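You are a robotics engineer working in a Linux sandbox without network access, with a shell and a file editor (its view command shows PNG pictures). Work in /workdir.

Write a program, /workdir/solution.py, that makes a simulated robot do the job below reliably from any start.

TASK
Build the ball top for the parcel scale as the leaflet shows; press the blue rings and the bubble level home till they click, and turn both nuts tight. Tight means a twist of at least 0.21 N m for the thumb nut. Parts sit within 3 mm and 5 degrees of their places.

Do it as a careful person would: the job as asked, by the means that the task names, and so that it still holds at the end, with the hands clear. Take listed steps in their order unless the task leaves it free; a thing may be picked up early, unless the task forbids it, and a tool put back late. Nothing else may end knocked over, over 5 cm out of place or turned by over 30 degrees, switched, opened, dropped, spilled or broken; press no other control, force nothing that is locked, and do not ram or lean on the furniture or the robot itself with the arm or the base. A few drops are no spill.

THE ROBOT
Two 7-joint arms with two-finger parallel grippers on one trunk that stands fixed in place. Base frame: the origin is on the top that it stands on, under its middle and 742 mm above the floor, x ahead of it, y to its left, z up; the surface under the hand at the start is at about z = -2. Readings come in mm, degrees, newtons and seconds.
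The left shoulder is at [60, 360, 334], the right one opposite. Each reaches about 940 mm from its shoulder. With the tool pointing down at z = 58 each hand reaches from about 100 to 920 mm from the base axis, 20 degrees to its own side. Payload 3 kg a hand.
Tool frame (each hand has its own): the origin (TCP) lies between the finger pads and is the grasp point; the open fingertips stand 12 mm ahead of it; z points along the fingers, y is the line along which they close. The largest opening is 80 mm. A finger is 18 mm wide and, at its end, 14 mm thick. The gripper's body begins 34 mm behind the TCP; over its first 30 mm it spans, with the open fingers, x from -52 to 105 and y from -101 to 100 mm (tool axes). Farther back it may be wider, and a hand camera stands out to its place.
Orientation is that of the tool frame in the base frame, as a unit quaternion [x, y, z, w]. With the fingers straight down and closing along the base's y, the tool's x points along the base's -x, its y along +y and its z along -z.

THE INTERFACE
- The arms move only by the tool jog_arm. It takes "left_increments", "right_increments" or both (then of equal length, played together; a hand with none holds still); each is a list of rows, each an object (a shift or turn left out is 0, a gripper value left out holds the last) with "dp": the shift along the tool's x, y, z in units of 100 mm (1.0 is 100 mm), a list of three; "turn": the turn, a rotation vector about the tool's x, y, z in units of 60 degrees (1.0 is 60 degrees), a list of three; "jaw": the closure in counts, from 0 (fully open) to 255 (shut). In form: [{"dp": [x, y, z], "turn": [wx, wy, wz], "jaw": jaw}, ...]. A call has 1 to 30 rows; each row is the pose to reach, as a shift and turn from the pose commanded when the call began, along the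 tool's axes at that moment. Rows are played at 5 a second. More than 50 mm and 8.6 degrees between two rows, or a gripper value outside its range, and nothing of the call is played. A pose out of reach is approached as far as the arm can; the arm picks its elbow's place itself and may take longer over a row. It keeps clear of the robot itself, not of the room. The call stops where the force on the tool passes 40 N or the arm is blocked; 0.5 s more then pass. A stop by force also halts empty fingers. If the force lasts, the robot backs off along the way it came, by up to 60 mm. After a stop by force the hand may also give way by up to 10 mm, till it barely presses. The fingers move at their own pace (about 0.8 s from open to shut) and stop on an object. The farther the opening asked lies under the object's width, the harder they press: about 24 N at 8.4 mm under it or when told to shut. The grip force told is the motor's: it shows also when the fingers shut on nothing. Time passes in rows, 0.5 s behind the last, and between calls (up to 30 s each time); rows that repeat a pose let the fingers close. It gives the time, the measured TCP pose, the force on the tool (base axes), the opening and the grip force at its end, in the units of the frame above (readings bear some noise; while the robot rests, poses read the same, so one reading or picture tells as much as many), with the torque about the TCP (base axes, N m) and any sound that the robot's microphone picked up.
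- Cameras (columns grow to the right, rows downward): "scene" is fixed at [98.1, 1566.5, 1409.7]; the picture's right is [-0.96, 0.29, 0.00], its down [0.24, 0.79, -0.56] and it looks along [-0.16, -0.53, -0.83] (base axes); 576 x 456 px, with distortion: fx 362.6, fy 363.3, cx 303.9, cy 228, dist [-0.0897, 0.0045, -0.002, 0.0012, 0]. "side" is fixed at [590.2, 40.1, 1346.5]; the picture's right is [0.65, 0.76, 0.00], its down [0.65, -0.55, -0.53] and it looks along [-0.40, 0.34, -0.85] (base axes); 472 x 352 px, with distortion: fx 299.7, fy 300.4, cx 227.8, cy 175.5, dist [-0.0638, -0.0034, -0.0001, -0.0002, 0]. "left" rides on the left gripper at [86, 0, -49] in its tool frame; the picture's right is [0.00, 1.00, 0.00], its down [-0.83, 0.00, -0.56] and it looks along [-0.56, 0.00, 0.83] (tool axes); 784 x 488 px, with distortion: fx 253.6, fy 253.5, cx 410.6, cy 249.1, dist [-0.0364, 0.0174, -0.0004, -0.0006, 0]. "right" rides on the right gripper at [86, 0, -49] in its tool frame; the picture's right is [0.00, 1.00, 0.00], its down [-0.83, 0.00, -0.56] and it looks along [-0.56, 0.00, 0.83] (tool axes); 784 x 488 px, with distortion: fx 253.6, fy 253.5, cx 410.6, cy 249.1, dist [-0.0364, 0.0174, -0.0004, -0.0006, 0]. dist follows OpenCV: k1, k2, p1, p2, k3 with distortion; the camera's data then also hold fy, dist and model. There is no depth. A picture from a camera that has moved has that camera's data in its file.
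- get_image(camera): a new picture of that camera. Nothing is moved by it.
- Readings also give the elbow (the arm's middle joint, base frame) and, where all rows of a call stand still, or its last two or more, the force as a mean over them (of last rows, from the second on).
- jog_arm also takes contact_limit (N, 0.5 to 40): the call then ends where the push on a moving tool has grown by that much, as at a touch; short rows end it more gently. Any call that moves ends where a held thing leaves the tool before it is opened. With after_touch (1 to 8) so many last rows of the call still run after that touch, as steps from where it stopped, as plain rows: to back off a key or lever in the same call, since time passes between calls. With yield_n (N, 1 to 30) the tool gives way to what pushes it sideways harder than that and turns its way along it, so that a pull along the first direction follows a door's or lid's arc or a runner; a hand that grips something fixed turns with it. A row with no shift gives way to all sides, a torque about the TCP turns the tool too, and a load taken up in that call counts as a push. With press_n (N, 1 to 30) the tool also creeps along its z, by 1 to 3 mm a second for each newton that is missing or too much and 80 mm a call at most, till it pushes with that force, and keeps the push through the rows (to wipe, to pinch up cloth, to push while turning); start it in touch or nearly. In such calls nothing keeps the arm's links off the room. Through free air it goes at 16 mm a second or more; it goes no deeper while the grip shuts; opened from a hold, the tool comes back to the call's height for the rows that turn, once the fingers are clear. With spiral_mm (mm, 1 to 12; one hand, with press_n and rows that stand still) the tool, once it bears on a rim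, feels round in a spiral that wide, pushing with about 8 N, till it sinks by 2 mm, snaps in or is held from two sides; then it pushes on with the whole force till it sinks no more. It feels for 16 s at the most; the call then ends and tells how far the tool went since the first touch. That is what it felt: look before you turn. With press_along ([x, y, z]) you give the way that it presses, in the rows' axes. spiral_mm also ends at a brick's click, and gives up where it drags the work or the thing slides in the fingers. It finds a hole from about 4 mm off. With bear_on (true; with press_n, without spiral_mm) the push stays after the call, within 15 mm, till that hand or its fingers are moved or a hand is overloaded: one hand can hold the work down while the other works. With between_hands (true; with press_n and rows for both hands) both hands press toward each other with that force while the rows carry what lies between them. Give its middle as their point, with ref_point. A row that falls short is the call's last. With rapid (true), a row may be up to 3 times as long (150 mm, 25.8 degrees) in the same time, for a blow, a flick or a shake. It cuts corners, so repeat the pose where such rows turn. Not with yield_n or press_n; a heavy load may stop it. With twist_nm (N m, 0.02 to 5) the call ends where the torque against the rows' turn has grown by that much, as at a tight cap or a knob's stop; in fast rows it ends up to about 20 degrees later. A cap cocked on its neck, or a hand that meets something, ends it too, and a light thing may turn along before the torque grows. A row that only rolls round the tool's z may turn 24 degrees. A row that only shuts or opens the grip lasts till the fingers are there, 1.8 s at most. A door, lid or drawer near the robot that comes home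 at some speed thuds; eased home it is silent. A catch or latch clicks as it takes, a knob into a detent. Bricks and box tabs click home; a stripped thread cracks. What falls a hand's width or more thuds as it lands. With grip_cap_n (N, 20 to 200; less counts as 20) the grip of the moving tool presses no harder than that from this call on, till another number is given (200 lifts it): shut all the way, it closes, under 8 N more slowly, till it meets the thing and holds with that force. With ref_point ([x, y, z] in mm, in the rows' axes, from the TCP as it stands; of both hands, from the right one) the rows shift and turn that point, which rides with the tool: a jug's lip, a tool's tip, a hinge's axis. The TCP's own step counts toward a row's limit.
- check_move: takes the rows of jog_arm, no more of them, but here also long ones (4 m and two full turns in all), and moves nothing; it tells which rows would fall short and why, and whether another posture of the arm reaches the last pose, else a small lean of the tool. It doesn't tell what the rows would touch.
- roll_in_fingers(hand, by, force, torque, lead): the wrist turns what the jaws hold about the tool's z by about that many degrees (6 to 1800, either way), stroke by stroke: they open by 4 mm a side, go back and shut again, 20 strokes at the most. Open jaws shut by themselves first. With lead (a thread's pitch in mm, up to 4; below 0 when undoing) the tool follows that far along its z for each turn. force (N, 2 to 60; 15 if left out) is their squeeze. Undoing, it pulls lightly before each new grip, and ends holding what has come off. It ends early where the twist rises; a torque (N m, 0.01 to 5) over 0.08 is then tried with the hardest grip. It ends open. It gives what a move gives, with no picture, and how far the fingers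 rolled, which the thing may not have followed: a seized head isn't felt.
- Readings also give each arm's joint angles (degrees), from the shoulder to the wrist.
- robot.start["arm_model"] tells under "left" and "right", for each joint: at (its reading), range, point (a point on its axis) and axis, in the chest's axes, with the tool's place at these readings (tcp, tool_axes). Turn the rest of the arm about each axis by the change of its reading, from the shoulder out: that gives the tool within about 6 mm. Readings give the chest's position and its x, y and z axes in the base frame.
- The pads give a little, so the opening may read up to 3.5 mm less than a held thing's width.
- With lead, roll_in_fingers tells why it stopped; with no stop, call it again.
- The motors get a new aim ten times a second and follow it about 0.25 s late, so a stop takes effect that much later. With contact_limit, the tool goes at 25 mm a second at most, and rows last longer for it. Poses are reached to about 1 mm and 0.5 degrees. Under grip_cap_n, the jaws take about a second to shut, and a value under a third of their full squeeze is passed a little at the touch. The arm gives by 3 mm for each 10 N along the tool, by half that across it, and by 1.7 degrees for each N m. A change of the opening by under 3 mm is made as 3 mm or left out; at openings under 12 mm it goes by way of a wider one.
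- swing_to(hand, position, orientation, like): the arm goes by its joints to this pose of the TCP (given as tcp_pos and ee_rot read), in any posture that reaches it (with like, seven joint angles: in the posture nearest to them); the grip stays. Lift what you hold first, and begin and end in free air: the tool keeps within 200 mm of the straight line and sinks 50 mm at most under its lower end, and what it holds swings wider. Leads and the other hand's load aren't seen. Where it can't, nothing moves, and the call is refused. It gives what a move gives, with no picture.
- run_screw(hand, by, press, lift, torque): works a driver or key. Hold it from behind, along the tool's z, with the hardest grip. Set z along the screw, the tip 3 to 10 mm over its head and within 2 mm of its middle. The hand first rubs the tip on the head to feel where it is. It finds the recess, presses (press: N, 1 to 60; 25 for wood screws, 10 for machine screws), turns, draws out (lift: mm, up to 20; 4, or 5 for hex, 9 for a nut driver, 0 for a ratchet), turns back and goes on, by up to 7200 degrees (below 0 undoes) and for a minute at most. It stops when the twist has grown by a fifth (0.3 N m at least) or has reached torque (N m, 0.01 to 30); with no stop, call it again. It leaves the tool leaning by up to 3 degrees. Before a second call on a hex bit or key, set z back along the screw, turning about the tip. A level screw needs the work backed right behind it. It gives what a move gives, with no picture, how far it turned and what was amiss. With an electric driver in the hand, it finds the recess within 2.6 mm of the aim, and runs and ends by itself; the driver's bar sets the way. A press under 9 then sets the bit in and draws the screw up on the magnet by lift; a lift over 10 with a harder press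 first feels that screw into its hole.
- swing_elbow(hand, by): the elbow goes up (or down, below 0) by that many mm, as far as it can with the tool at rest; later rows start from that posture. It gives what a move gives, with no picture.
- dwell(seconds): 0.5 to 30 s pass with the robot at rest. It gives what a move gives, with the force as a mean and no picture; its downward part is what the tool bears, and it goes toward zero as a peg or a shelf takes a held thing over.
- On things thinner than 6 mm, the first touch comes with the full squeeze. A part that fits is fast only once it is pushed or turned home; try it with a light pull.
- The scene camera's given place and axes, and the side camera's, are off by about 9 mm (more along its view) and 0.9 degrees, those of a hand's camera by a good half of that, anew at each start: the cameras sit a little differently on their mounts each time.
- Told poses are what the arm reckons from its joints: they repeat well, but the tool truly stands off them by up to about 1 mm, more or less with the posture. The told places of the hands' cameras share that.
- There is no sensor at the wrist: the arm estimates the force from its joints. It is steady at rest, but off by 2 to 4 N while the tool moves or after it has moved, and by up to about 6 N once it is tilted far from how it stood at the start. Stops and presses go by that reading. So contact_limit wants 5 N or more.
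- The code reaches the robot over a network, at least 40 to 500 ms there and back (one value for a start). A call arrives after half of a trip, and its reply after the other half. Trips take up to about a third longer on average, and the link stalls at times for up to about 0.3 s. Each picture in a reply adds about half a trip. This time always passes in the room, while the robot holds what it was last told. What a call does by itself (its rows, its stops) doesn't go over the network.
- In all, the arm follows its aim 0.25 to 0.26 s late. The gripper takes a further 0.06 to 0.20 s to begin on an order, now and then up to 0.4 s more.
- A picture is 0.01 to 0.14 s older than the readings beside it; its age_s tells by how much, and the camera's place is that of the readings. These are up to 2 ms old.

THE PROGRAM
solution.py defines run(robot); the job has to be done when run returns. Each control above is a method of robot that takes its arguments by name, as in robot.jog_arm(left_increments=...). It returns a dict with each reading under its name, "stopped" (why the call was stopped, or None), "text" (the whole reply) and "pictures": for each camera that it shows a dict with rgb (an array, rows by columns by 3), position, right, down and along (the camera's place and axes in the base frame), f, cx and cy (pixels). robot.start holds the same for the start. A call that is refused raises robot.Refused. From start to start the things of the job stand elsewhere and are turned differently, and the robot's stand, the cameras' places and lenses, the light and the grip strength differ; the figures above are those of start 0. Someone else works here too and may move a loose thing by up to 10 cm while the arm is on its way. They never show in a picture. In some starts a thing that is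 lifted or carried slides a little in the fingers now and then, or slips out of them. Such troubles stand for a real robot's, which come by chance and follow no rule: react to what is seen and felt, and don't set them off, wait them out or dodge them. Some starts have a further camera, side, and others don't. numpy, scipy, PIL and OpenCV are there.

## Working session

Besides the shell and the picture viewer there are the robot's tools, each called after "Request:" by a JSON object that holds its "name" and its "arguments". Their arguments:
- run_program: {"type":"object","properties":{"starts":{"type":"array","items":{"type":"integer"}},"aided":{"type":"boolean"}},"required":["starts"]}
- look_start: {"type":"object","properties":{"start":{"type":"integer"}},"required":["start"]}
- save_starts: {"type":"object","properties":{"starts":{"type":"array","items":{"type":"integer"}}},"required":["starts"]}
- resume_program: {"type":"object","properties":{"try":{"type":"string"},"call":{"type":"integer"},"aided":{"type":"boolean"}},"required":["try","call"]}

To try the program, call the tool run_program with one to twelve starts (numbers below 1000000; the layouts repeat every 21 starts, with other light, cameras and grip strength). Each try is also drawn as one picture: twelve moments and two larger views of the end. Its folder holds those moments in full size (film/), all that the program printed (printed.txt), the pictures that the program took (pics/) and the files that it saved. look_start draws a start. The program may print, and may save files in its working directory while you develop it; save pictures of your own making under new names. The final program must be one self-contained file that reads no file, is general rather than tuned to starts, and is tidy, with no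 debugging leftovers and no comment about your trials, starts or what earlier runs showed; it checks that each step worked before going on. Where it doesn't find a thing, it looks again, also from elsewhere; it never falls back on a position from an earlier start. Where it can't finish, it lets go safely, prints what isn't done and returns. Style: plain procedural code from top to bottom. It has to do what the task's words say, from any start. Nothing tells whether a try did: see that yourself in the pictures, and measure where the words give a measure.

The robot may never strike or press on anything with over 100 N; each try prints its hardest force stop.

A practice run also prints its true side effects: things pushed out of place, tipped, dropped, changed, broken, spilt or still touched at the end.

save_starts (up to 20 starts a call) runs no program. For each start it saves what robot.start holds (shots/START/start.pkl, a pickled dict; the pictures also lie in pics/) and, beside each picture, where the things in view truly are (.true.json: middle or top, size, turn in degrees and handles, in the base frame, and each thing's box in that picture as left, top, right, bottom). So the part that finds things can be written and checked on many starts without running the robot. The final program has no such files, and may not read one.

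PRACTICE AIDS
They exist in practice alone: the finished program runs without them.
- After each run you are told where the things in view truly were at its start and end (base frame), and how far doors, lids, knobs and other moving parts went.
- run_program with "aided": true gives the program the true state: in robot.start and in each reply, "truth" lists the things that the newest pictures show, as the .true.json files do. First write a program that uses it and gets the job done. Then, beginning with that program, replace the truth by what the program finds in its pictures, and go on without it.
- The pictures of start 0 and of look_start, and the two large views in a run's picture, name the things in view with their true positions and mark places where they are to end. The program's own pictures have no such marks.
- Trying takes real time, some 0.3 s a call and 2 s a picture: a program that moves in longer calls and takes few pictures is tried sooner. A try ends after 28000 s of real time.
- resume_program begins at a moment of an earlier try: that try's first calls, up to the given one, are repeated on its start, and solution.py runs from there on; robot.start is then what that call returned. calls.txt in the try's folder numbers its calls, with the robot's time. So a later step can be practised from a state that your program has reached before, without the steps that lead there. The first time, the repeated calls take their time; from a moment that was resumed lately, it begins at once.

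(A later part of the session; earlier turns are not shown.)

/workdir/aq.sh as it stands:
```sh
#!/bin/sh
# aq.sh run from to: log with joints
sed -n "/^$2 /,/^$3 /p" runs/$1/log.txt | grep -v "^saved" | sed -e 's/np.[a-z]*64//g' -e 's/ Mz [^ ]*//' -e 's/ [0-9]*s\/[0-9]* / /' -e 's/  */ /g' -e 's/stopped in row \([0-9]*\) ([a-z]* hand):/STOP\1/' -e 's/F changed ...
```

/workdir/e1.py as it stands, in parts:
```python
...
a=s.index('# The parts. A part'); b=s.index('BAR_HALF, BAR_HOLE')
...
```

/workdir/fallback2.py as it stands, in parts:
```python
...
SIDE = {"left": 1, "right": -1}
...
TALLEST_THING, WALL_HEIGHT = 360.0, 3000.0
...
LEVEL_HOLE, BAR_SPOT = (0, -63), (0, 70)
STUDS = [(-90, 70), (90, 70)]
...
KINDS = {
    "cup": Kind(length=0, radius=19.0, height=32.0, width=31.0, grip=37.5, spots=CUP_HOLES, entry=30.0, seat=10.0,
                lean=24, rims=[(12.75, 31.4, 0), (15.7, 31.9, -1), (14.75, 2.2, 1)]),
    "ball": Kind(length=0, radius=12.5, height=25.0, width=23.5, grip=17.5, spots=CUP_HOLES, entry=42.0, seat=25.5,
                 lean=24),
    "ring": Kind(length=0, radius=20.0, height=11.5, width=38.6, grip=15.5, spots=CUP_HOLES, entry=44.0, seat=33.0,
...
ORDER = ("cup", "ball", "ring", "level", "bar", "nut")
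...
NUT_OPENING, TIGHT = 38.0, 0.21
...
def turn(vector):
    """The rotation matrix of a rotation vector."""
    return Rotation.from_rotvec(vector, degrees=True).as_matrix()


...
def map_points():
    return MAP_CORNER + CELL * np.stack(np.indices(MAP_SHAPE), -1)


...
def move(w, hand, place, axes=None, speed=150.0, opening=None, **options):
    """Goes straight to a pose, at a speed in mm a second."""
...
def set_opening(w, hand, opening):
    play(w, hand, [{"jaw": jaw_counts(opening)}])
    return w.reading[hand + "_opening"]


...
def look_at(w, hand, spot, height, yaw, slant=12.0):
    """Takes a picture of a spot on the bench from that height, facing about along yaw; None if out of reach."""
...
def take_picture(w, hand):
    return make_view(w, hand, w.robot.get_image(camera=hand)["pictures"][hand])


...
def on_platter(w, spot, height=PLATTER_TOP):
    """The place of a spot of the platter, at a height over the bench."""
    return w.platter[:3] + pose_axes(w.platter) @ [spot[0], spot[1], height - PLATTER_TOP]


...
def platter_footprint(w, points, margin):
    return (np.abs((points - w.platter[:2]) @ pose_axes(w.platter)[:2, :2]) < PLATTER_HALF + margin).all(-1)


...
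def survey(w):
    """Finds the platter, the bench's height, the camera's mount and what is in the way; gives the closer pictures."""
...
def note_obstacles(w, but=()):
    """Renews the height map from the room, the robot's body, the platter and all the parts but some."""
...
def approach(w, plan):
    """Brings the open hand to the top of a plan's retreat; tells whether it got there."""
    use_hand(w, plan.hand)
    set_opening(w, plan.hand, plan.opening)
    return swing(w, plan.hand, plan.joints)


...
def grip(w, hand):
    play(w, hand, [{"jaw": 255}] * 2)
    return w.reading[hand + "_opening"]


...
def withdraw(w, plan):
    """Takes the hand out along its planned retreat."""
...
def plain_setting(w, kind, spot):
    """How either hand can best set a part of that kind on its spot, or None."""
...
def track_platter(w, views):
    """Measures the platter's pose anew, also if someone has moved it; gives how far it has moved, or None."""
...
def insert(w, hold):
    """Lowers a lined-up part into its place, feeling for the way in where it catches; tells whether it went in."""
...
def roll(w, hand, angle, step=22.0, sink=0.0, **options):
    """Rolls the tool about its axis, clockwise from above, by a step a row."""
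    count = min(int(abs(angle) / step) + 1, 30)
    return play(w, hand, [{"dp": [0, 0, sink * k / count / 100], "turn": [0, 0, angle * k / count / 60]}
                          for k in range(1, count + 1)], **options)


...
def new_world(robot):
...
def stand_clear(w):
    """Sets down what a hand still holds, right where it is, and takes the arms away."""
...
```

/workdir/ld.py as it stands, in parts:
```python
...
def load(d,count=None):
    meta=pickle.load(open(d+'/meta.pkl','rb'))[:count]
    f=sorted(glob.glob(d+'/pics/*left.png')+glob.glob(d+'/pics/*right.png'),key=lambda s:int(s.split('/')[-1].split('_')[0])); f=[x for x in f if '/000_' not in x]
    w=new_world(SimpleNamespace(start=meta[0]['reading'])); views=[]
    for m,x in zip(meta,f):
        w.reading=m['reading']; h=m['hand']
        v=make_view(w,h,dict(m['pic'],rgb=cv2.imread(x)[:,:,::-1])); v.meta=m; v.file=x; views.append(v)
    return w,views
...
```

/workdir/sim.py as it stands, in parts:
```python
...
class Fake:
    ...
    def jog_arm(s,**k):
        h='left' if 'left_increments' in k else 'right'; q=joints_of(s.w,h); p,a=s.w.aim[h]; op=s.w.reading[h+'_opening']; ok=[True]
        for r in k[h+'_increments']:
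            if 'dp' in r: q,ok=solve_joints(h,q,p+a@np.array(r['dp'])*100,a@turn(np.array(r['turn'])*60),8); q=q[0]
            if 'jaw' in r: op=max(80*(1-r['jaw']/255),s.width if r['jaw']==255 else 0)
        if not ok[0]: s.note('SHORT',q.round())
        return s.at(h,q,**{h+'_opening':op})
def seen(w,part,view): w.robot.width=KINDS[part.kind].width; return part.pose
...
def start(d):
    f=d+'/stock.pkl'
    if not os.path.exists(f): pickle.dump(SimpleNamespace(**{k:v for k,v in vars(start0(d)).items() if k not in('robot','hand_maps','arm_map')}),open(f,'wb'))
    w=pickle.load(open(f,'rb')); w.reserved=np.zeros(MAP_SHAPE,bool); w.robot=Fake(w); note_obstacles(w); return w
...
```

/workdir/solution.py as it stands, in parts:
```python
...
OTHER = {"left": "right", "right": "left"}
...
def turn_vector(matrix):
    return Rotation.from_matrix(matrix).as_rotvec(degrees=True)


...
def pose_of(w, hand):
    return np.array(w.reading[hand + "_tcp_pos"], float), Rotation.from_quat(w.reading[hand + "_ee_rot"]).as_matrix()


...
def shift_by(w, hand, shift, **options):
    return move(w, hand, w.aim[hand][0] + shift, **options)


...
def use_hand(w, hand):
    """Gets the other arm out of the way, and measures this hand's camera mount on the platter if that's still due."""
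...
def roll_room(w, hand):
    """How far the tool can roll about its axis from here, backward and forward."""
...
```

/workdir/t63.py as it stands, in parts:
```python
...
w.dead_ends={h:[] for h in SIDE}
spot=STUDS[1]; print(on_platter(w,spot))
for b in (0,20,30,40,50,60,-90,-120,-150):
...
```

View /workdir/v/a.png

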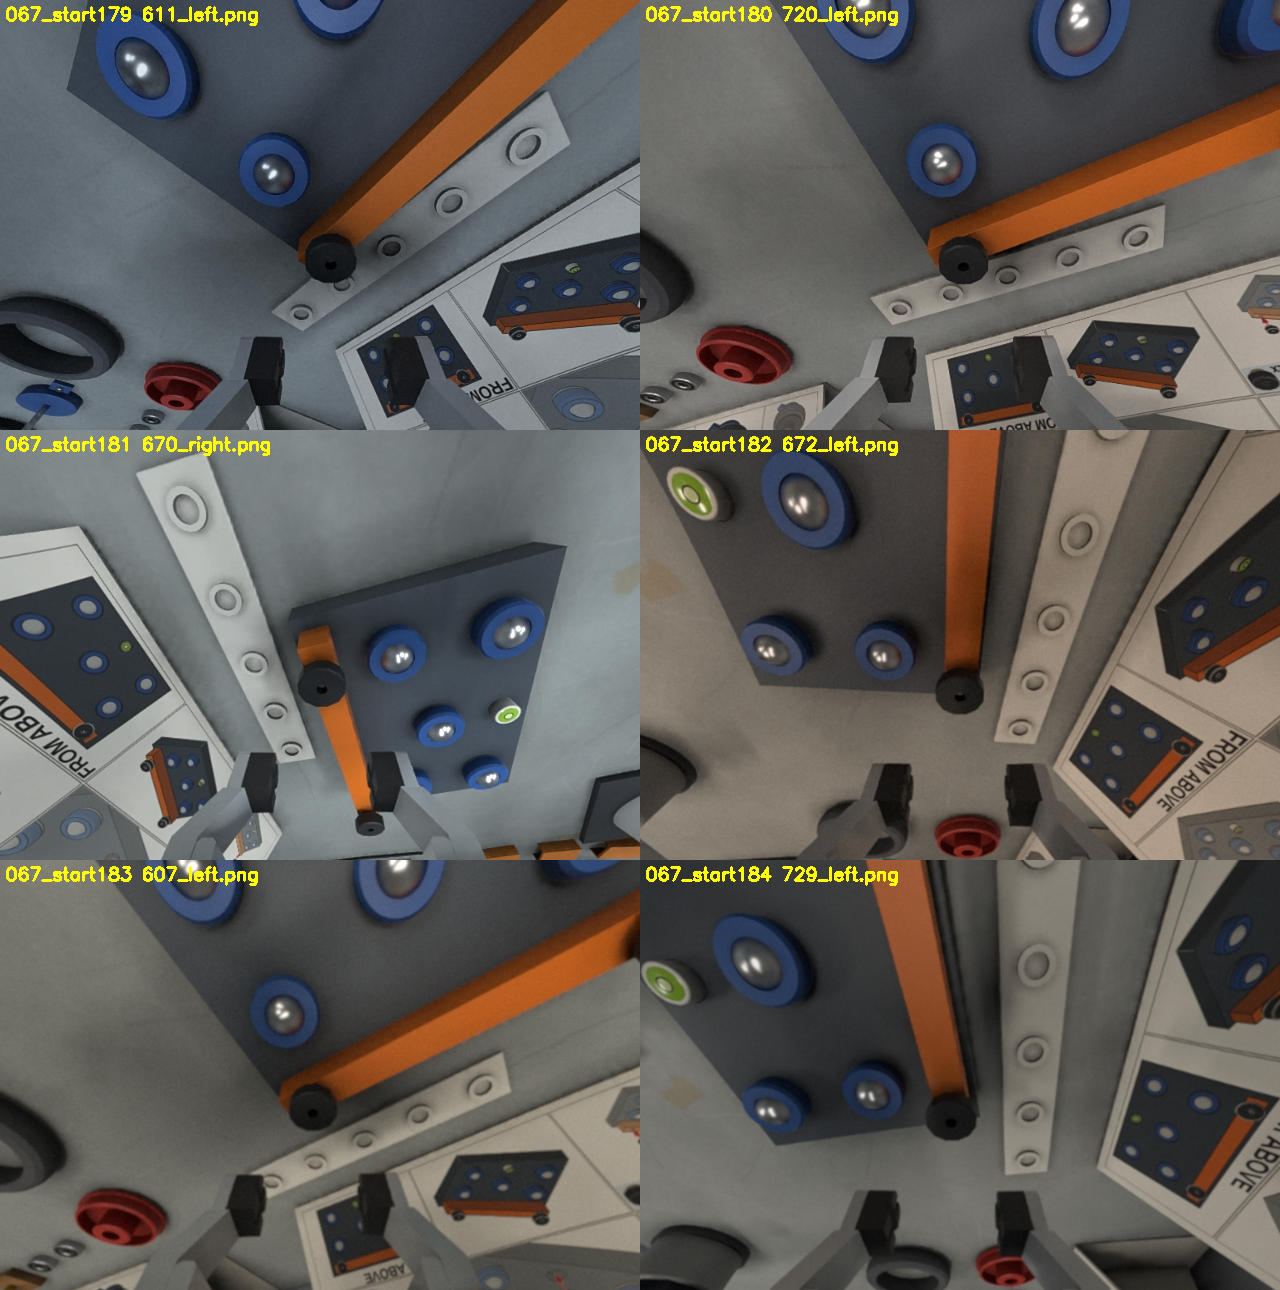

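```bash
cd /workdir && python - <<'E'
import glob,re,cv2,numpy as np
ims=[]
for d in sorted(glob.glob('runs/06[67]_*')):
    if '174' in d: continue
    L=[l.split() for l in open(d+'/calls.txt') if l[0].isdigit()]
    s=''.join({'jog_arm':'j','swing_to':'s','get_image':'P'}.get(l[3],'?') for l in L)
    P=[p for p in sorted(glob.glob(d+'/pics/*.png'),key=lambda p:int(p.split('/')[-1].split('_')[0])) if int(p.split('/')[-1].split('_')[0])>0]
    P=P[len(P)-s.count('P'):]
    for m in re.finditer(r'(s+P){3,}',s):
        if m.group().count('P')!=5: continue
        k=s[:m.start()].count('P')
        print(d[5:],L[m.start()][0],s[m.start()-22:m.start()],'|',s[m.end():m.end()+14])
        pair=[]
        for f in (P[k-1],P[k]):
            im=cv2.imread(f); im=cv2.resize(im[60:440,220:600] if not pair else im[70:370,250:550],(230,230),interpolation=cv2.INTER_AREA); pair.append(im)
        im=np.hstack(pair); cv2.putText(im,d[-3:]+' @'+L[m.start()][0],(4,16),0,0.55,(0,255,255),2); im[:,-3:]=255; ims.append(im)
while len(ims)%3: ims.append(0*ims[0])
cv2.imwrite('v/a.png',np.vstack([np.hstack(ims[i:i+3]) for i in range(0,len(ims),3)]))
E
```

```text
066_start173 254 ssPjPjjjjjjPjsPjjjjjjj | jsPjjjjjjssssP
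066_start173 314 sPjjjjjsjjjjjsPjjjjjjj | jsssPjjjjjjsss
066_start175 278 PjsPjjjjjsssPjPjjjjjPj | jssssPjjjjjsss
066_start178 234 ssPjjjjjssssPjPjjjjjPj | jsPjjjjjsPjPjj
066_start178 339 sPjjjjjsssssPjPjjjjjPj | jssPjjjjjssssP
067_start180 168 jjsPjPjjjjjPjsPjjjjjjj | jsPjjjjjsPjPjj
067_start180 301 sPjjjjjsssssPjPjjjjjPj | jsPjjjjjsPjPjj
067_start180 471 jjjjjjjjjjjPjsPjjjjjjj | jsPjjjjjsjssPs
067_start180 491 jjsPsPsPsPsPjsPjjjjjsj | jsPjjjjjsPjPjj
067_start181 467 sssPjPjjjjjPjsPjjjjjjj | jsPjjjjjsPjPjj
067_start182 174 sssPjPjjjjjPjsPjjjjjjj | jsPjjjjjssssPj
067_start184 219 jjPjsPjjjjjsPjPjjjjjPj | jsPjjjjjsPjPjj
067_start184 289 jsPjjjjjjsssPjPjjjjjPj | jsPjjjjjsssssP
```

View /workdir/v/a.png

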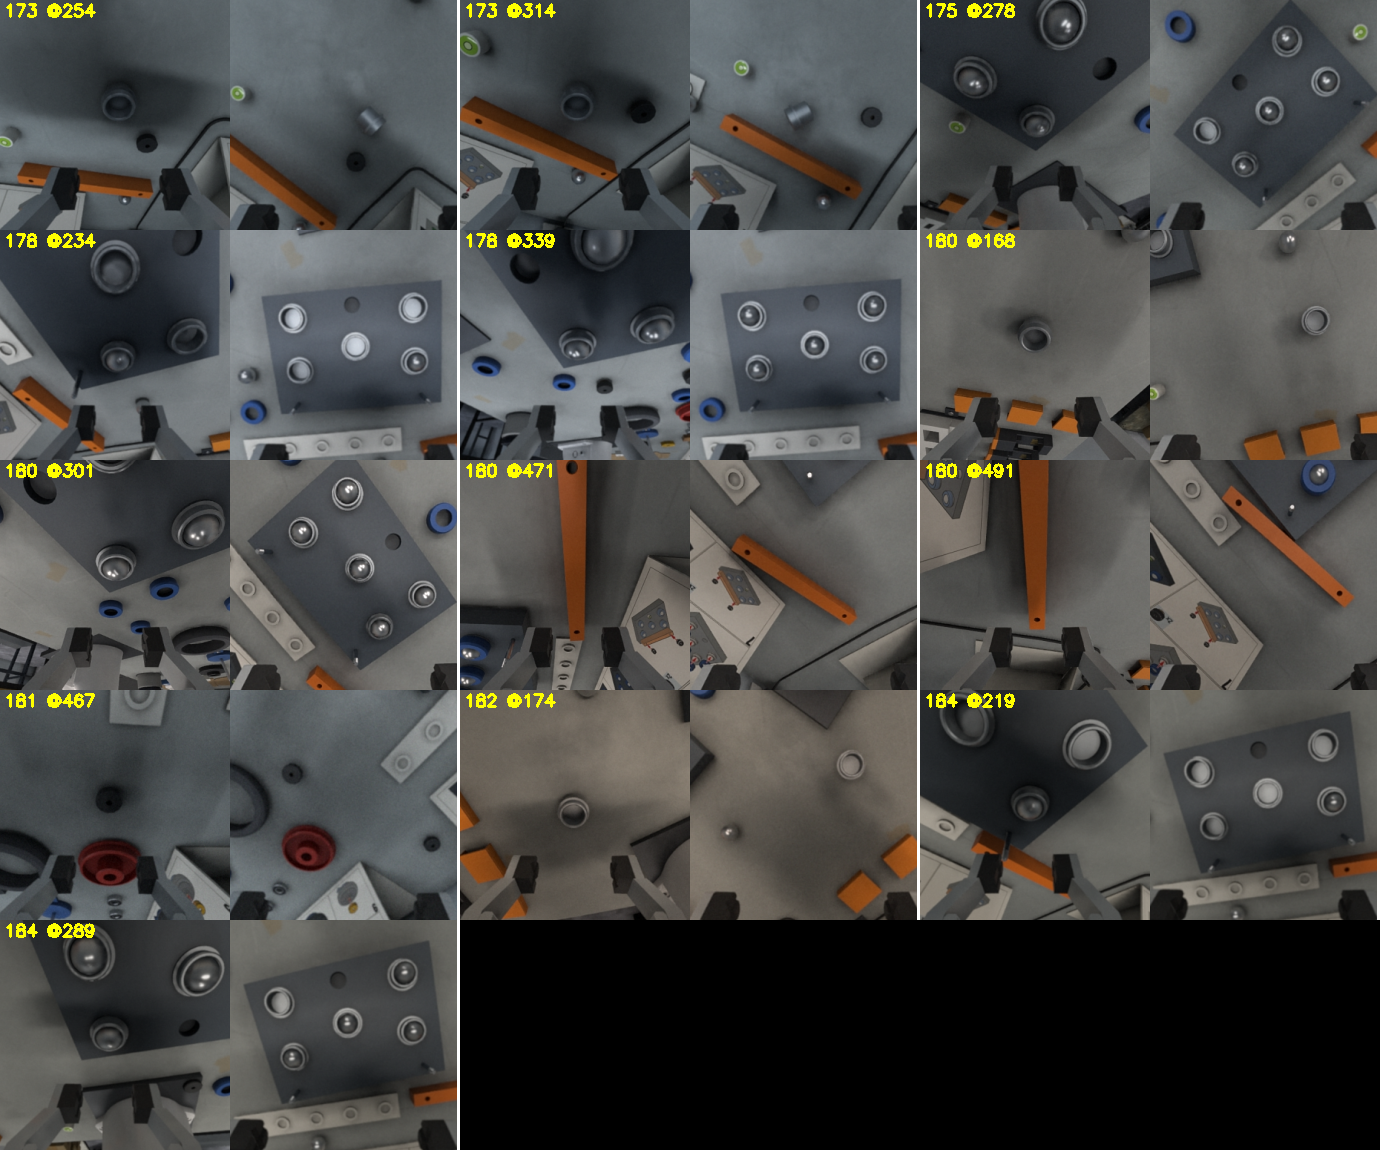

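```bash
cd /workdir; for d in runs/06[67]_*; do echo $d $(tail -3 $d/calls.txt | tr '\n' ';'); done; sed -n 1,40p log.py | cut -c1-200
```

```text
runs/066_start173 787 1405.0 s get_image;788 1407.2 s swing_to;789 1409.0 s swing_to;
runs/066_start174 199 396.9 s swing_to;200 397.1 s get_image;201 429.7 s swing_to;
runs/066_start175 609 987.5 s jog_arm;610 987.6 s get_image;611 991.0 s swing_to;
runs/066_start176 584 1268.9 s jog_arm;585 1269.5 s get_image;586 1273.3 s swing_to;
runs/066_start177 596 1275.1 s jog_arm;597 1275.8 s get_image;598 1279.5 s swing_to;
runs/066_start178 647 1081.4 s jog_arm;648 1081.5 s get_image;649 1086.2 s swing_to;
runs/067_start179 560 880.4 s jog_arm;561 880.5 s get_image;562 883.7 s swing_to;
runs/067_start180 660 1012.2 s jog_arm;661 1012.3 s get_image;662 1015.6 s swing_to;
runs/067_start181 607 1276.8 s jog_arm;608 1277.3 s get_image;609 1281.0 s swing_to;
runs/067_start182 609 1065.7 s jog_arm;610 1065.9 s get_image;611 1069.4 s swing_to;
runs/067_start183 550 951.5 s jog_arm;551 951.8 s get_image;552 955.0 s swing_to;
runs/067_start184 659 1253.0 s jog_arm;660 1253.3 s get_image;661 1257.0 s swing_to;
"""dev: logging proxy round the robot; saves views with readings"""
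import numpy as np, pickle, time
np.set_printoptions(precision=1,suppress=True,linewidth=200)
class Log:
    def __init__(s,robot):
        s._r=robot; s.Refused=robot.Refused; s.start=robot.start
        if 'left_tcp_pos' not in s.start: s.start=robot.dwell(seconds=.5)
        s.last=s.start; s.f=open('log.txt','w'); s.n=0; s.t0=time.time(); s.meta=[]
    def note(s,*a): print(*a,file=s.f,flush=True)
    def save(s,w):
        import zlib
        d={k:v for k,v in w.__dict__.items() if k not in('robot','hand_maps','arm_map')}; d['reading']={k:v for k,v in w.reading.items() if k!='pictures'}
        open(f'state{s.n}.z','wb').write(zlib.compress(pickle.dumps(d),1)); s.note('saved',s.n)
    def __getattr__(s,name):
        def call(**kw):
            s.n+=1
            h=kw.get('hand') or kw.get('camera') or ('left' if 'left_increments' in kw else 'right')
            try: r=getattr(s._r,name)(**kw)
            except s.Refused as e: s.n-=1; s.note(s.n,name,h,'REFUSED',e,np.array(kw.get('position',0)),np.array(kw.get('like',0))); raise
            if name=='get_image':
                p=r['pictures'][h]
                s.meta.append(dict(n=s.n,hand=h,pic={k:v for k,v in p.items() if k!='rgb'},reading={k:v for k,v in s.last.items() if k.startswith(('left_','right_'))},truth=r.get('truth')))
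                pickle.dump(s.meta,open('meta.pkl','wb')); s.note(s.n,'pic',len(s.meta)-1,h)
            elif h+'_tcp_pos' in r:
                s.last=r
                extra=[l.replace('the commanded pose','cp').replace('the force on the tool','F')[:110] for l in r['text'].split('\n') if not l.startswith(('left_','right_','chest','time','head','left 
                s.note(s.n,f"{r['time']:.0f}s/{time.time()-s.t0:.0f}",name[:5],h[0],*[f'{k[:5]}={v}' for k,v in kw.items() if isinstance(v,(int,float))],np.array(r[h+'_tcp_pos']),'F',np.array(r[h+'_wr
                       ('dq %.0f'%np.abs(np.array(kw['like'])-r[h+'_joint angles']).max()) if 'like' in kw else '',*extra)
            return r
        return call
def restore(w,f,keep=('reading',)):
    import zlib
    w.__dict__.update({k:v for k,v in pickle.loads(zlib.decompress(open(f,'rb').read())).items() if k not in keep})
```

```bash
cd /workdir && head -c 700 shots/0/pics/*left*.true.json; echo; cat > probe.py <<'E'
"""dev audit, resumed (aided) at the end of a try: true offsets of all parts, and twist on each nut"""
import sys; sys.path.insert(0,'/workdir')
import numpy as np
from fallback2 import *
NAMES={'ball cup':('cup',-7.5),'steel ball':('ball',5),'retaining ring':('ring',5.5),'bubble level':('level',-3),'stop bar':('bar',10),'thumb nut':('nut',31)}
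class Spy:
    def __init__(s,r): s.r=r; s.Refused=r.Refused; s.seen={}; s.platter=None; s.start=r.dwell(seconds=.5); s.start['pictures']={h:s.get_image(camera=h)['pictures'][h] for h in SIDE}
    def __getattr__(s,n): return getattr(s.r,n)
    def get_image(s,camera):
        r=s.r.get_image(camera=camera); T=r.get('truth') or []
        T=T['things'] if isinstance(T,dict) and 'things' in T else T
        for t in T:
            if t['name']=='ball top platter': s.platter=t
        for t in T:
            if t['name'] in NAMES and s.platter:
                k,z=NAMES[t['name']]; p=(np.array(t['middle'])-s.platter['middle'])@turn([0,0,s.platter['turn']])
                spot=min(KINDS[k].spots,key=lambda q:np.hypot(*(p[:2]-q))); s.seen[k,spot]=(np.linalg.norm(p-[*spot,z]),t['turn']-s.platter['turn'])
        return r
def run(robot):
    robot=Spy(robot); w=new_world(robot)
    w.built=[SimpleNamespace(kind=k,spot=s) for k in ORDER for s in KINDS[k].spots]
    survey(w); w.room[((w.room<3.5)|platter_footprint(w,map_points(),14))&(w.tall==0)&(w.room<WALL_HEIGHT)]=0; note_obstacles(w)
    for spot in [LEVEL_HOLE,(-130,-50),(130,-50)]: look_at(w,w.main,on_platter(w,spot),165,w.platter[3]-90,22)
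    for spot in STUDS:
        plan=plain_setting(w,'nut',spot); h=plan.hand
        if not approach(w,plan): print('no approach'); continue
        track_platter(w,[take_picture(w,h)]); a=robot.seen.get(('nut',spot))
        move(w,h,on_platter(w,spot,74),speed=16,contact_limit=8); take_picture(w,h); a=robot.seen.get(('nut',spot)); grip(w,h); m0=w.reading[h+'_moment'][2]; M=[]
        for _ in range(6):
            roll(w,h,1.0,3); M.append(round(w.reading[h+'_moment'][2]-m0,2))
            if abs(M[-1])>0.3: break
        set_opening(w,h,NUT_OPENING); m1=w.reading[h+'_moment'][2]-m0; take_picture(w,h); withdraw(w,plan)
        print('nut',spot,'twist',M,'released %.2f'%m1,'true turn before/after',a and a[1],robot.seen.get(('nut',spot),[0,None])[1])
    stand_clear(w)
    print({k:(sum(q[0]==k for q in robot.seen),round(float(max([v[0] for q,v in robot.seen.items() if q[0]==k],default=-1)),1)) for k in ORDER})
E
cp probe.py solution.py
```

```text
{"time_s": 0.0, "things": [{"name": "ball top platter", "centre": [451.0, 678.0, 31.0], "size": [240.0, 170.0, 67.0], "yaw": -103.0, "tilt": 0, "foot_top_z": [-2.0, 65.0], "box": [312, 280, 426, 361]}, {"name": "ball cup", "centre": [415.0, 907.0, 14.0], "size": [38.0, 38.0, 32.0], "yaw": -142.0, "tilt": 0, "foot_top_z": [-2.0, 30.0], "box": [458, 299, 476, 318]}, {"name": "steel ball", "centre": [434.0, 838.0, 10.0], "size": [25.0, 25.0, 25.0], "yaw": -14.0, "tilt": 0, "foot_top_z": [-2.0, 23.0], "box": [431, 308, 441, 318]}, {"name": "ball cup", "centre": [289.0, 841.0, 14.0], "size": [38.0, 38.0, 32.0], "yaw": -156.0, "tilt": 0, "foot_top_z": [-2.0, 30.0], "box": [432, 253, 452, 275]}, {"
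```

```bash
cd /workdir && sed -i "s/\['middle'\]/['centre']/g; s/\['turn'\]/['yaw']/g" probe.py && sed -i "s/t\['yaw'\]-s.platter\['yaw'\])/t['yaw']-s.platter['yaw'],t['tilt']*(k!='ball'))/" probe.py && cat >> probe.py <<'E'
    print('most tilt',max(v[2] for v in robot.seen.values()))
E
cp probe.py solution.py; python -c "import probe"
```

```text
(no output)
```

Request:
{"name": "resume_program", "arguments": {"try": "067_start184", "call": 661, "aided": true}}

```text
start 184: the program ran to its end; ended at 1448 s after 113 calls; force stops 0; side effects: none; picture: runs/068_start184/film.png
truly, at the start (base frame, mm): ball top platter middle [329.0, 298.0, 24.0], turned -90.0 degrees; ball cup middle [209.0, 483.0, 7.0], turned 95.0 degrees; steel ball middle [416.0, 518.0, 3.0], turned 82.0 degrees; ball cup middle [293.0, 557.0, 7.0], turned -155.0 degrees; steel ball middle [502.0, 205.0, 3.0], turned 96.0 degrees; ball cup middle [201.0, 636.0, 7.0], turned -165.0 degrees; steel ball middle [465.0, 325.0, 9.0], turned -35.0 degrees; ball cup middle [362.0, 565.0, 7.0], turned -104.0 degrees; steel ball middle [314.0, 102.0, 3.0], turned -13.0 degrees; ball cup middle [554.0, 573.0, 7.0], turned 57.0 degrees; steel ball middle [310.0, 51.0, 3.0], turned -6.0 degrees; stop bar middle [459.0, 478.0, 4.0], turned -93.0 degrees; retaining ring middle [117.0, 216.0, -4.0], turned -87.0 degrees; retaining ring middle [257.0, 22.0, -4.0], turned 170.0 degrees; retaining ring middle [114.0, 29.0, -4.0], turned -26.0 degrees; retaining ring middle [409.0, -1.0, -4.0], turned 161.0 degrees
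truly, at the end (base frame, mm): ball top platter middle [329.0, 299.0, 24.0], turned -90.0 degrees; steel ball middle [278.0, 379.0, 29.0], turned -124.0 degrees; ball cup middle [348.0, 218.0, 17.0], turned 34.0 degrees; steel ball middle [276.0, 219.0, 29.0], turned -41.0 degrees; ball cup middle [278.0, 378.0, 17.0], turned -148.0 degrees; steel ball middle [349.0, 378.0, 29.0], turned 15.0 degrees; ball cup middle [349.0, 378.0, 17.0], turned -44.0 degrees; steel ball middle [349.0, 218.0, 29.0], turned 6.0 degrees; ball cup middle [321.0, 299.0, 17.0], turned -103.0 degrees; steel ball middle [321.0, 299.0, 29.0], turned -66.0 degrees; stop bar middle [398.0, 298.0, 34.0], turned -90.0 degrees; retaining ring middle [276.0, 219.0, 30.0], turned 23.0 degrees; retaining ring middle [348.0, 218.0, 30.0], turned 160.0 degrees; retaining ring middle [278.0, 378.0, 30.0], turned -78.0 degrees; retaining ring middle [349.0, 378.0, 30.0], turned -9.0 degrees; retaining ring middle [321.0, 299.0, 30.0], turned -66.0 degrees
nut (-90, 70) twist [0.01, -0.01, -0.02, -0.01, -0.01, -0.01] released -0.01 true turn before/after None None
nut (90, 70) twist [0.03, 0.02, 0.02, 0.03, 0.06, 0.04] released 0.05 true turn before/after None None
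{'cup': (5, 1.5), 'ball': (5, 1.0), 'ring': (4, 1.5), 'level': (0, -1.0), 'bar': (1, 1.4), 'nut': (0, -1.0)}
most tilt 0
```

```bash
cd /workdir && python - <<'E'
s=open('probe.py').read()
a=s.index("        for _ in range(6):"); b=s.index("    stand_clear(w)")
s=s[:a]+'''        A0=pose_of(w,h)[1]; print('opening',w.reading[h+'_opening'],'height',round(pose_of(w,h)[0][2]-w.bench,1),'room',roll_room(w,h),'truth',robot.last)
        for _ in range(14):
            roll(w,h,2.9,3); M.append((round(float(turn_vector(A0.T@pose_of(w,h)[1])[2]),1),round(w.reading[h+'_moment'][2]-m0,2)))
            if abs(M[-1][1])>0.4: break
        set_opening(w,h,NUT_OPENING); m1=w.reading[h+'_moment'][2]-m0; move(w,h,w.aim[h][0],A0); take_picture(w,h); withdraw(w,plan)
        print('nut',spot,'twist',M,'released %.2f'%m1,'true turn before/after',a and a[1],robot.seen.get(('nut',spot),[0,None])[1])
'''+s[b:]
s=s.replace("        for t in T:\n            if t['name']=='ball top","        s.last=''.join(t['name'].split()[-1][:2]+' ' for t in T)\n        for t in T:\n            if t['name']=='ball top")
open('probe.py','w').write(s)
E
cp probe.py solution.py; python -c "import probe"; ls runs/068_start184/pics | tail -8; sh aq.sh 065_start171 600 612 300; grep -n "Mz" runs/065_start171/log.txt | tail -14 | grep -o "^[0-9]*:[0-9]*\|Mz [^ ]*" | tr '\n' ' '
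```

```text
817_left.json
817_left.png
821_left.json
821_left.png
823_left.json
823_left.png
832_left.json
832_left.png
600 l [188.6 73.7 71.9] F [1 -2 -2] op 27.3 q [-28 -13 109 166 52 15 -121] 
601 l twist=0.357 [188.8 73.9 71.9] F [1 -2 -1] op 27.3 q [-29 -12 109 167 52 15 -122] STOP2 the torque grew by the amount asked; cp is now the measured one
602 l [188.7 73.8 71.8] F [0 -1 -1] op 38.4 q [-29 -12 109 167 52 15 -122] 
 stroke 30 True -0.2
603 l [188.8 73.8 71.8] F [0 -1 -1] op 38.4 q [-29 -12 109 167 52 15 -122] 
604 l [188.5 73.5 134.5] F [0 -1 0] op 38.4 q [11 -30 69 168 52 36 -121] 
605 pic 108 left
 platter 0.73 [-0.9 0.7 -0.4 -0.5]
 check nut (90, 70) 0.78
606 swing l [311.1 55.2 441.1] F [1 -1 -1] op 38.4 q [4 -38 33 131 25 83 -60] dq 1
607 swing l [274.2 360.2 672.7] F [0 1 -1] op 38.4 q [0 -45 0 105 0 120 0] dq 0
833:593 Mz 0.09 835:594 Mz 0.0 836:595 Mz 0.01 837:596 Mz 0.03 838:597 Mz 0.22 839:598 Mz 0.11 841:599 Mz 0.08 842:600 Mz 0.06 843:601 Mz -0.13 844:602 Mz 0.07 846:603 Mz 0.08 847:604 Mz 0.03 851:606 Mz 0.12 852:607 Mz 0.0 
```

Request:
{"name": "resume_program", "arguments": {"try": "067_start184", "call": 661, "aided": true}}

```text
start 184: the program ran to its end; ended at 1459 s after 128 calls; force stops 0; side effects: none; picture: runs/069_start184/film.png
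truly, at the start (base frame, mm): ball top platter middle [329.0, 298.0, 24.0], turned -90.0 degrees; ball cup middle [209.0, 483.0, 7.0], turned 95.0 degrees; steel ball middle [416.0, 518.0, 3.0], turned 82.0 degrees; ball cup middle [293.0, 557.0, 7.0], turned -155.0 degrees; steel ball middle [502.0, 205.0, 3.0], turned 96.0 degrees; ball cup middle [201.0, 636.0, 7.0], turned -165.0 degrees; steel ball middle [465.0, 325.0, 9.0], turned -35.0 degrees; ball cup middle [362.0, 565.0, 7.0], turned -104.0 degrees; steel ball middle [314.0, 102.0, 3.0], turned -13.0 degrees; ball cup middle [554.0, 573.0, 7.0], turned 57.0 degrees; steel ball middle [310.0, 51.0, 3.0], turned -6.0 degrees; stop bar middle [459.0, 478.0, 4.0], turned -93.0 degrees; retaining ring middle [117.0, 216.0, -4.0], turned -87.0 degrees; retaining ring middle [257.0, 22.0, -4.0], turned 170.0 degrees; retaining ring middle [114.0, 29.0, -4.0], turned -26.0 degrees; retaining ring middle [409.0, -1.0, -4.0], turned 161.0 degrees
truly, at the end (base frame, mm): ball top platter middle [329.0, 299.0, 24.0], turned -90.0 degrees; ball cup middle [276.0, 219.0, 17.0], turned 75.0 degrees; steel ball middle [278.0, 379.0, 29.0], turned -124.0 degrees; ball cup middle [348.0, 218.0, 17.0], turned 34.0 degrees; steel ball middle [276.0, 219.0, 29.0], turned -41.0 degrees; steel ball middle [349.0, 378.0, 29.0], turned 15.0 degrees; steel ball middle [349.0, 218.0, 29.0], turned 6.0 degrees; ball cup middle [321.0, 299.0, 17.0], turned -103.0 degrees; steel ball middle [321.0, 299.0, 29.0], turned -66.0 degrees; stop bar middle [398.0, 298.0, 34.0], turned -90.0 degrees; retaining ring middle [276.0, 219.0, 30.0], turned 23.0 degrees; retaining ring middle [348.0, 218.0, 30.0], turned 160.0 degrees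; retaining ring middle [278.0, 378.0, 30.0], turned -78.0 degrees; retaining ring middle [349.0, 378.0, 30.0], turned -9.0 degrees; retaining ring middle [321.0, 299.0, 30.0], turned -66.0 degrees; bubble level middle [266.0, 299.0, 21.0], turned 174.0 degrees
opening 0.0 height 84.1 room [100, 190] truth pl ba cu ba ba cu ba cu ba ba ri ri ri ri ri le 
nut (-90, 70) twist [(2.9, 0.03), (6.2, 0.05), (8.6, 0.03), (11.7, 0.02), (14.7, 0.01), (17.5, 0.02), (20.5, 0.07), (23.4, 0.08), (26.3, 0.12), (28.8, 0.13), (31.9, 0.13), (35.0, 0.1), (37.7, 0.06), (40.9, 0.06)] released 0.06 true turn before/after 255.0 255.0
opening 0.0 height 84.9 room [160, 130] truth pl cu ba cu ba ba ba cu ba ba ri ri ri ri ri le 
nut (90, 70) twist [(3.0, -0.05), (6.0, -0.05), (8.6, -0.09), (11.7, -0.11), (14.4, -0.13), (17.5, -0.05), (20.5, -0.11), (23.2, -0.07), (26.2, -0.08), (29.0, 0.0), (32.0, -0.05), (34.8, -0.08), (37.6, -0.07), (40.7, -0.07)] released -0.06 true turn before/after 184.0 184.0
{'cup': (5, 1.5), 'ball': (5, 1.0), 'ring': (5, 1.5), 'level': (1, 0.0), 'bar': (1, 1.4), 'nut': (2, 1.4)}
most tilt 0
```

```bash
cd /workdir && python - <<'E'
s=open('probe.py').read()
s=s.replace("s.start=r.dwell(seconds=.5)","s.start=r.jog_arm(left_increments=[{'jaw':0}]*3,right_increments=[{'jaw':0}]*3)")
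s=s.replace(",'room',roll_room(w,h),'truth',robot.last)",",'platter off',np.round(w.platter[:2]-robot.platter['centre'][:2],1))")
s=s.replace("move(w,h,w.aim[h][0],A0); take_picture(w,h); withdraw(w,plan)","robot.seen.pop(('nut',spot),0); move(w,h,w.aim[h][0],A0); take_picture(w,h); withdraw(w,plan); take_picture(w,h); out(w,h,spot)")
s=s.replace("        plan=plain_setting(w,'nut',spot); h=plan.hand\n","        plan=plain_setting(w,'nut',spot); h=plan.hand; use_hand(w,h); out(w,h,spot)\n")
s=s.replace("def run(robot):","""def out(w,h,spot):
    for d,y in ((110,0),(150,0),(150,45),(190,0)):
        if ('nut',spot) not in w.robot.seen: look_at(w,h,on_platter(w,(np.sign(spot[0])*(90+d),60)),200,w.platter[3]+(y if spot[0]>0 else 180-y),36)
def run(robot):""")
open('probe.py','w').write(s)
E
cp probe.py solution.py; python -c "import probe"
```

```text
(no output)
```

Request:
{"name": "resume_program", "arguments": {"try": "067_start184", "call": 661, "aided": true}}

```text
start 184: the program ran to its end; ended at 1448 s after 131 calls; force stops 0; side effects: none; picture: runs/070_start184/film.png
truly, at the start (base frame, mm): ball top platter middle [329.0, 298.0, 24.0], turned -90.0 degrees; ball cup middle [209.0, 483.0, 7.0], turned 95.0 degrees; steel ball middle [416.0, 518.0, 3.0], turned 82.0 degrees; ball cup middle [293.0, 557.0, 7.0], turned -155.0 degrees; steel ball middle [502.0, 205.0, 3.0], turned 96.0 degrees; ball cup middle [201.0, 636.0, 7.0], turned -165.0 degrees; steel ball middle [465.0, 325.0, 9.0], turned -35.0 degrees; ball cup middle [362.0, 565.0, 7.0], turned -104.0 degrees; steel ball middle [314.0, 102.0, 3.0], turned -13.0 degrees; ball cup middle [554.0, 573.0, 7.0], turned 57.0 degrees; steel ball middle [310.0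, 51.0, 3.0], turned -6.0 degrees; stop bar middle [459.0, 478.0, 4.0], turned -93.0 degrees; retaining ring middle [117.0, 216.0, -4.0], turned -87.0 degrees; retaining ring middle [257.0, 22.0, -4.0], turned 170.0 degrees; retaining ring middle [114.0, 29.0, -4.0], turned -26.0 degrees; retaining ring middle [409.0, -1.0, -4.0], turned 161.0 degrees
truly, at the end (base frame, mm): ball top platter middle [329.0, 299.0, 24.0], turned -90.0 degrees; ball cup middle [276.0, 219.0, 17.0], turned 75.0 degrees; steel ball middle [278.0, 379.0, 29.0], turned -124.0 degrees; ball cup middle [348.0, 218.0, 17.0], turned 34.0 degrees; steel ball middle [276.0, 219.0, 29.0], turned -41.0 degrees; steel ball middle [349.0, 378.0, 29.0], turned 15.0 degrees; steel ball middle [349.0, 218.0, 29.0], turned 6.0 degrees; steel ball middle [321.0, 299.0, 29.0], turned -66.0 degrees; stop bar middle [398.0, 298.0, 34.0], turned -90.0 degrees; retaining ring middle [276.0, 219.0, 30.0], turned 23.0 degrees; retaining ring middle [348.0, 218.0, 30.0], turned 160.0 degrees; retaining ring middle [278.0, 378.0, 30.0], turned -78.0 degrees; retaining ring middle [349.0, 378.0, 30.0], turned -9.0 degrees; retaining ring middle [321.0, 299.0, 30.0], turned -66.0 degrees; bubble level middle [266.0, 299.0, 21.0], turned 174.0 degrees; thumb nut middle [398.0, 208.0, 55.0], turned 93.0 degrees
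opening 28.0 height 74.1 platter off [-0.8 -0.7]
nut (-90, 70) twist [(2.7, 0.23), (5.5, 0.23), (8.6, 0.14), (11.2, 0.1), (14.5, 0.16), (17.6, 0.07), (20.4, 0.07), (23.2, 0.11), (26.0, 0.19), (28.7, 0.23), (31.4, 0.26), (34.2, 0.34), (36.9, 0.33), (40.1, 0.32)] released -0.12 true turn before/after 255.0 240.0
opening 28.0 height 74.4 platter off [-0.5 -0.5]
nut (90, 70) twist [(2.4, 0.32), (5.4, 0.36), (8.3, 0.34), (11.4, 0.24), (14.5, 0.23), (17.4, 0.04), (20.0, 0.23), (22.6, 0.36), (25.4, 0.45)] released -0.02 true turn before/after 184.0 183.0
{'cup': (5, 1.5), 'ball': (5, 1.0), 'ring': (5, 1.5), 'level': (1, 0.0), 'bar': (1, 1.4), 'nut': (2, 1.4)}
most tilt 0
```

```bash
cd /workdir; cat > probe2.py <<'E'
"""dev: twist against the nut's true angle"""
import sys; sys.path.insert(0,'/workdir')
import pickle
from probe import *
def run(robot):
    robot=Spy(robot); w=new_world(robot)
    w.built=[SimpleNamespace(kind=k,spot=s) for k in ORDER for s in KINDS[k].spots]
    survey(w); w.room[((w.room<3.5)|platter_footprint(w,map_points(),14))&(w.tall==0)&(w.room<WALL_HEIGHT)]=0; note_obstacles(w)
    spot=STUDS[0]; plan=plain_setting(w,'nut',spot); h=plan.hand; approach(w,plan); track_platter(w,[take_picture(w,h)])
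    home=on_platter(w,spot,74); move(w,h,home,speed=16,contact_limit=8); set_opening(w,h,NUT_OPENING)
    def yaw():
        robot.seen.pop(('nut',spot),0); robot.get_image(camera=h); return robot.seen.get(('nut',spot),[0,None])[1]
    back,fw=roll_room(w,h); roll(w,h,-back); ok=[]
    for k in range(0,back+fw-29,30):
        ok.append(yaw()); roll(w,h,30)
    print('seen',ok)
    good=[k for k,v in enumerate(ok) if v is not None]; roll(w,h,30*(good[len(good)//2]-len(ok)))
    D=[]
    for trial in range(5):
        grip(w,h); y=yaw(); roll(w,h,-60,6); set_opening(w,h,NUT_OPENING); grip(w,h); rec=[]
        for k in range(28):
            roll(w,h,2.99,3); rec.append((yaw(),w.reading[h+'_moment'][2],w.reading[h+'_opening']))
            if w.reading.get('heard'): print(w.reading['heard'])
        set_opening(w,h,NUT_OPENING); print('from',y,' '.join('%s:%.2f'%(r[0] and int(r[0]),r[1]) for r in rec),'released',yaw(),w.reading[h+'_moment'][2]); D.append(rec); roll(w,h,-24+3)
    pickle.dump(D,open('curve.pkl','wb')); withdraw(w,plan); stand_clear(w)
E
cp probe2.py solution.py; python -c "import probe2"
```

```text
(no output)
```

Request:
{"name": "resume_program", "arguments": {"try": "067_start184", "call": 661, "aided": true}}

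```text
start 184: the program crashed; ended at 1398 s after 101 calls; force stops 0; side effects: none; picture: runs/071_start184/film.png
truly, at the start (base frame, mm): ball top platter middle [329.0, 298.0, 24.0], turned -90.0 degrees; ball cup middle [209.0, 483.0, 7.0], turned 95.0 degrees; steel ball middle [416.0, 518.0, 3.0], turned 82.0 degrees; ball cup middle [293.0, 557.0, 7.0], turned -155.0 degrees; steel ball middle [502.0, 205.0, 3.0], turned 96.0 degrees; ball cup middle [201.0, 636.0, 7.0], turned -165.0 degrees; steel ball middle [465.0, 325.0, 9.0], turned -35.0 degrees; ball cup middle [362.0, 565.0, 7.0], turned -104.0 degrees; steel ball middle [314.0, 102.0, 3.0], turned -13.0 degrees; ball cup middle [554.0, 573.0, 7.0], turned 57.0 degrees; steel ball middle [310.0, 51.0, 3.0], turned -6.0 degrees; stop bar middle [459.0, 478.0, 4.0], turned -93.0 degrees; retaining ring middle [117.0, 216.0, -4.0], turned -87.0 degrees; retaining ring middle [257.0, 22.0, -4.0], turned 170.0 degrees; retaining ring middle [114.0, 29.0, -4.0], turned -26.0 degrees; retaining ring middle [409.0, -1.0, -4.0], turned 161.0 degrees
truly, at the end (base frame, mm): ball top platter middle [329.0, 299.0, 24.0], turned -90.0 degrees; ball cup middle [276.0, 219.0, 17.0], turned 75.0 degrees; steel ball middle [278.0, 379.0, 29.0], turned -124.0 degrees; ball cup middle [348.0, 218.0, 17.0], turned 34.0 degrees; steel ball middle [276.0, 219.0, 29.0], turned -41.0 degrees; ball cup middle [278.0, 378.0, 17.0], turned -148.0 degrees; steel ball middle [349.0, 378.0, 29.0], turned 15.0 degrees; steel ball middle [349.0, 218.0, 29.0], turned 6.0 degrees; ball cup middle [321.0, 299.0, 17.0], turned -103.0 degrees; steel ball middle [321.0, 299.0, 29.0], turned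 -66.0 degrees; stop bar middle [398.0, 298.0, 34.0], turned -90.0 degrees; retaining ring middle [276.0, 219.0, 30.0], turned 23.0 degrees; retaining ring middle [348.0, 218.0, 30.0], turned 160.0 degrees; retaining ring middle [278.0, 378.0, 30.0], turned -78.0 degrees; retaining ring middle [349.0, 378.0, 30.0], turned -9.0 degrees; retaining ring middle [321.0, 299.0, 30.0], turned -66.0 degrees
seen [None, None, None, None, None, None, None, None, None, None]
Traceback (most recent call last):
  File "solution.py", line 17, in run
    good=[k for k,v in enumerate(ok) if v is not None]; roll(w,h,30*(good[len(good)//2]-len(ok)))
                                                                     ~~~~^^^^^^^^^^^^^^
IndexError: list index out of range
```

```bash
cd /workdir && python - <<'E'
s=open('probe2.py').read()
a=s.index("    def yaw():"); b=s.index("    D=[]")
s=s[:a]+'''    o=OTHER[h]; w.load[h]=np.zeros((1,3))
    def yaw():
        robot.seen.pop(('nut',spot),0); robot.get_image(camera=o); return robot.seen.get(('nut',spot),[0,None])[1]
    back,fw=roll_room(w,h); roll(w,h,(fw-back)/2); robot.get_image(camera=h); print('own:',robot.last)
    look_at(w,o,home+[60,-330,0],300,0,12)
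    for k in range(14):
        y=yaw()
        if y is not None: break
        shift_by(w,o,np.array([0,-20.,0]))
    print(k,y,robot.last)
    if y is None: return
    shift_by(w,o,np.array([0,-15.,0]))
'''+s[b:]
s=s.replace("spot=STUDS[0]","spot=STUDS[1]").replace("withdraw(w,plan); stand_clear(w)","withdraw(w,plan)")
open('probe2.py','w').write(s)
E
cp probe2.py solution.py; python -c "import probe2"
```

```text
(no output)
```

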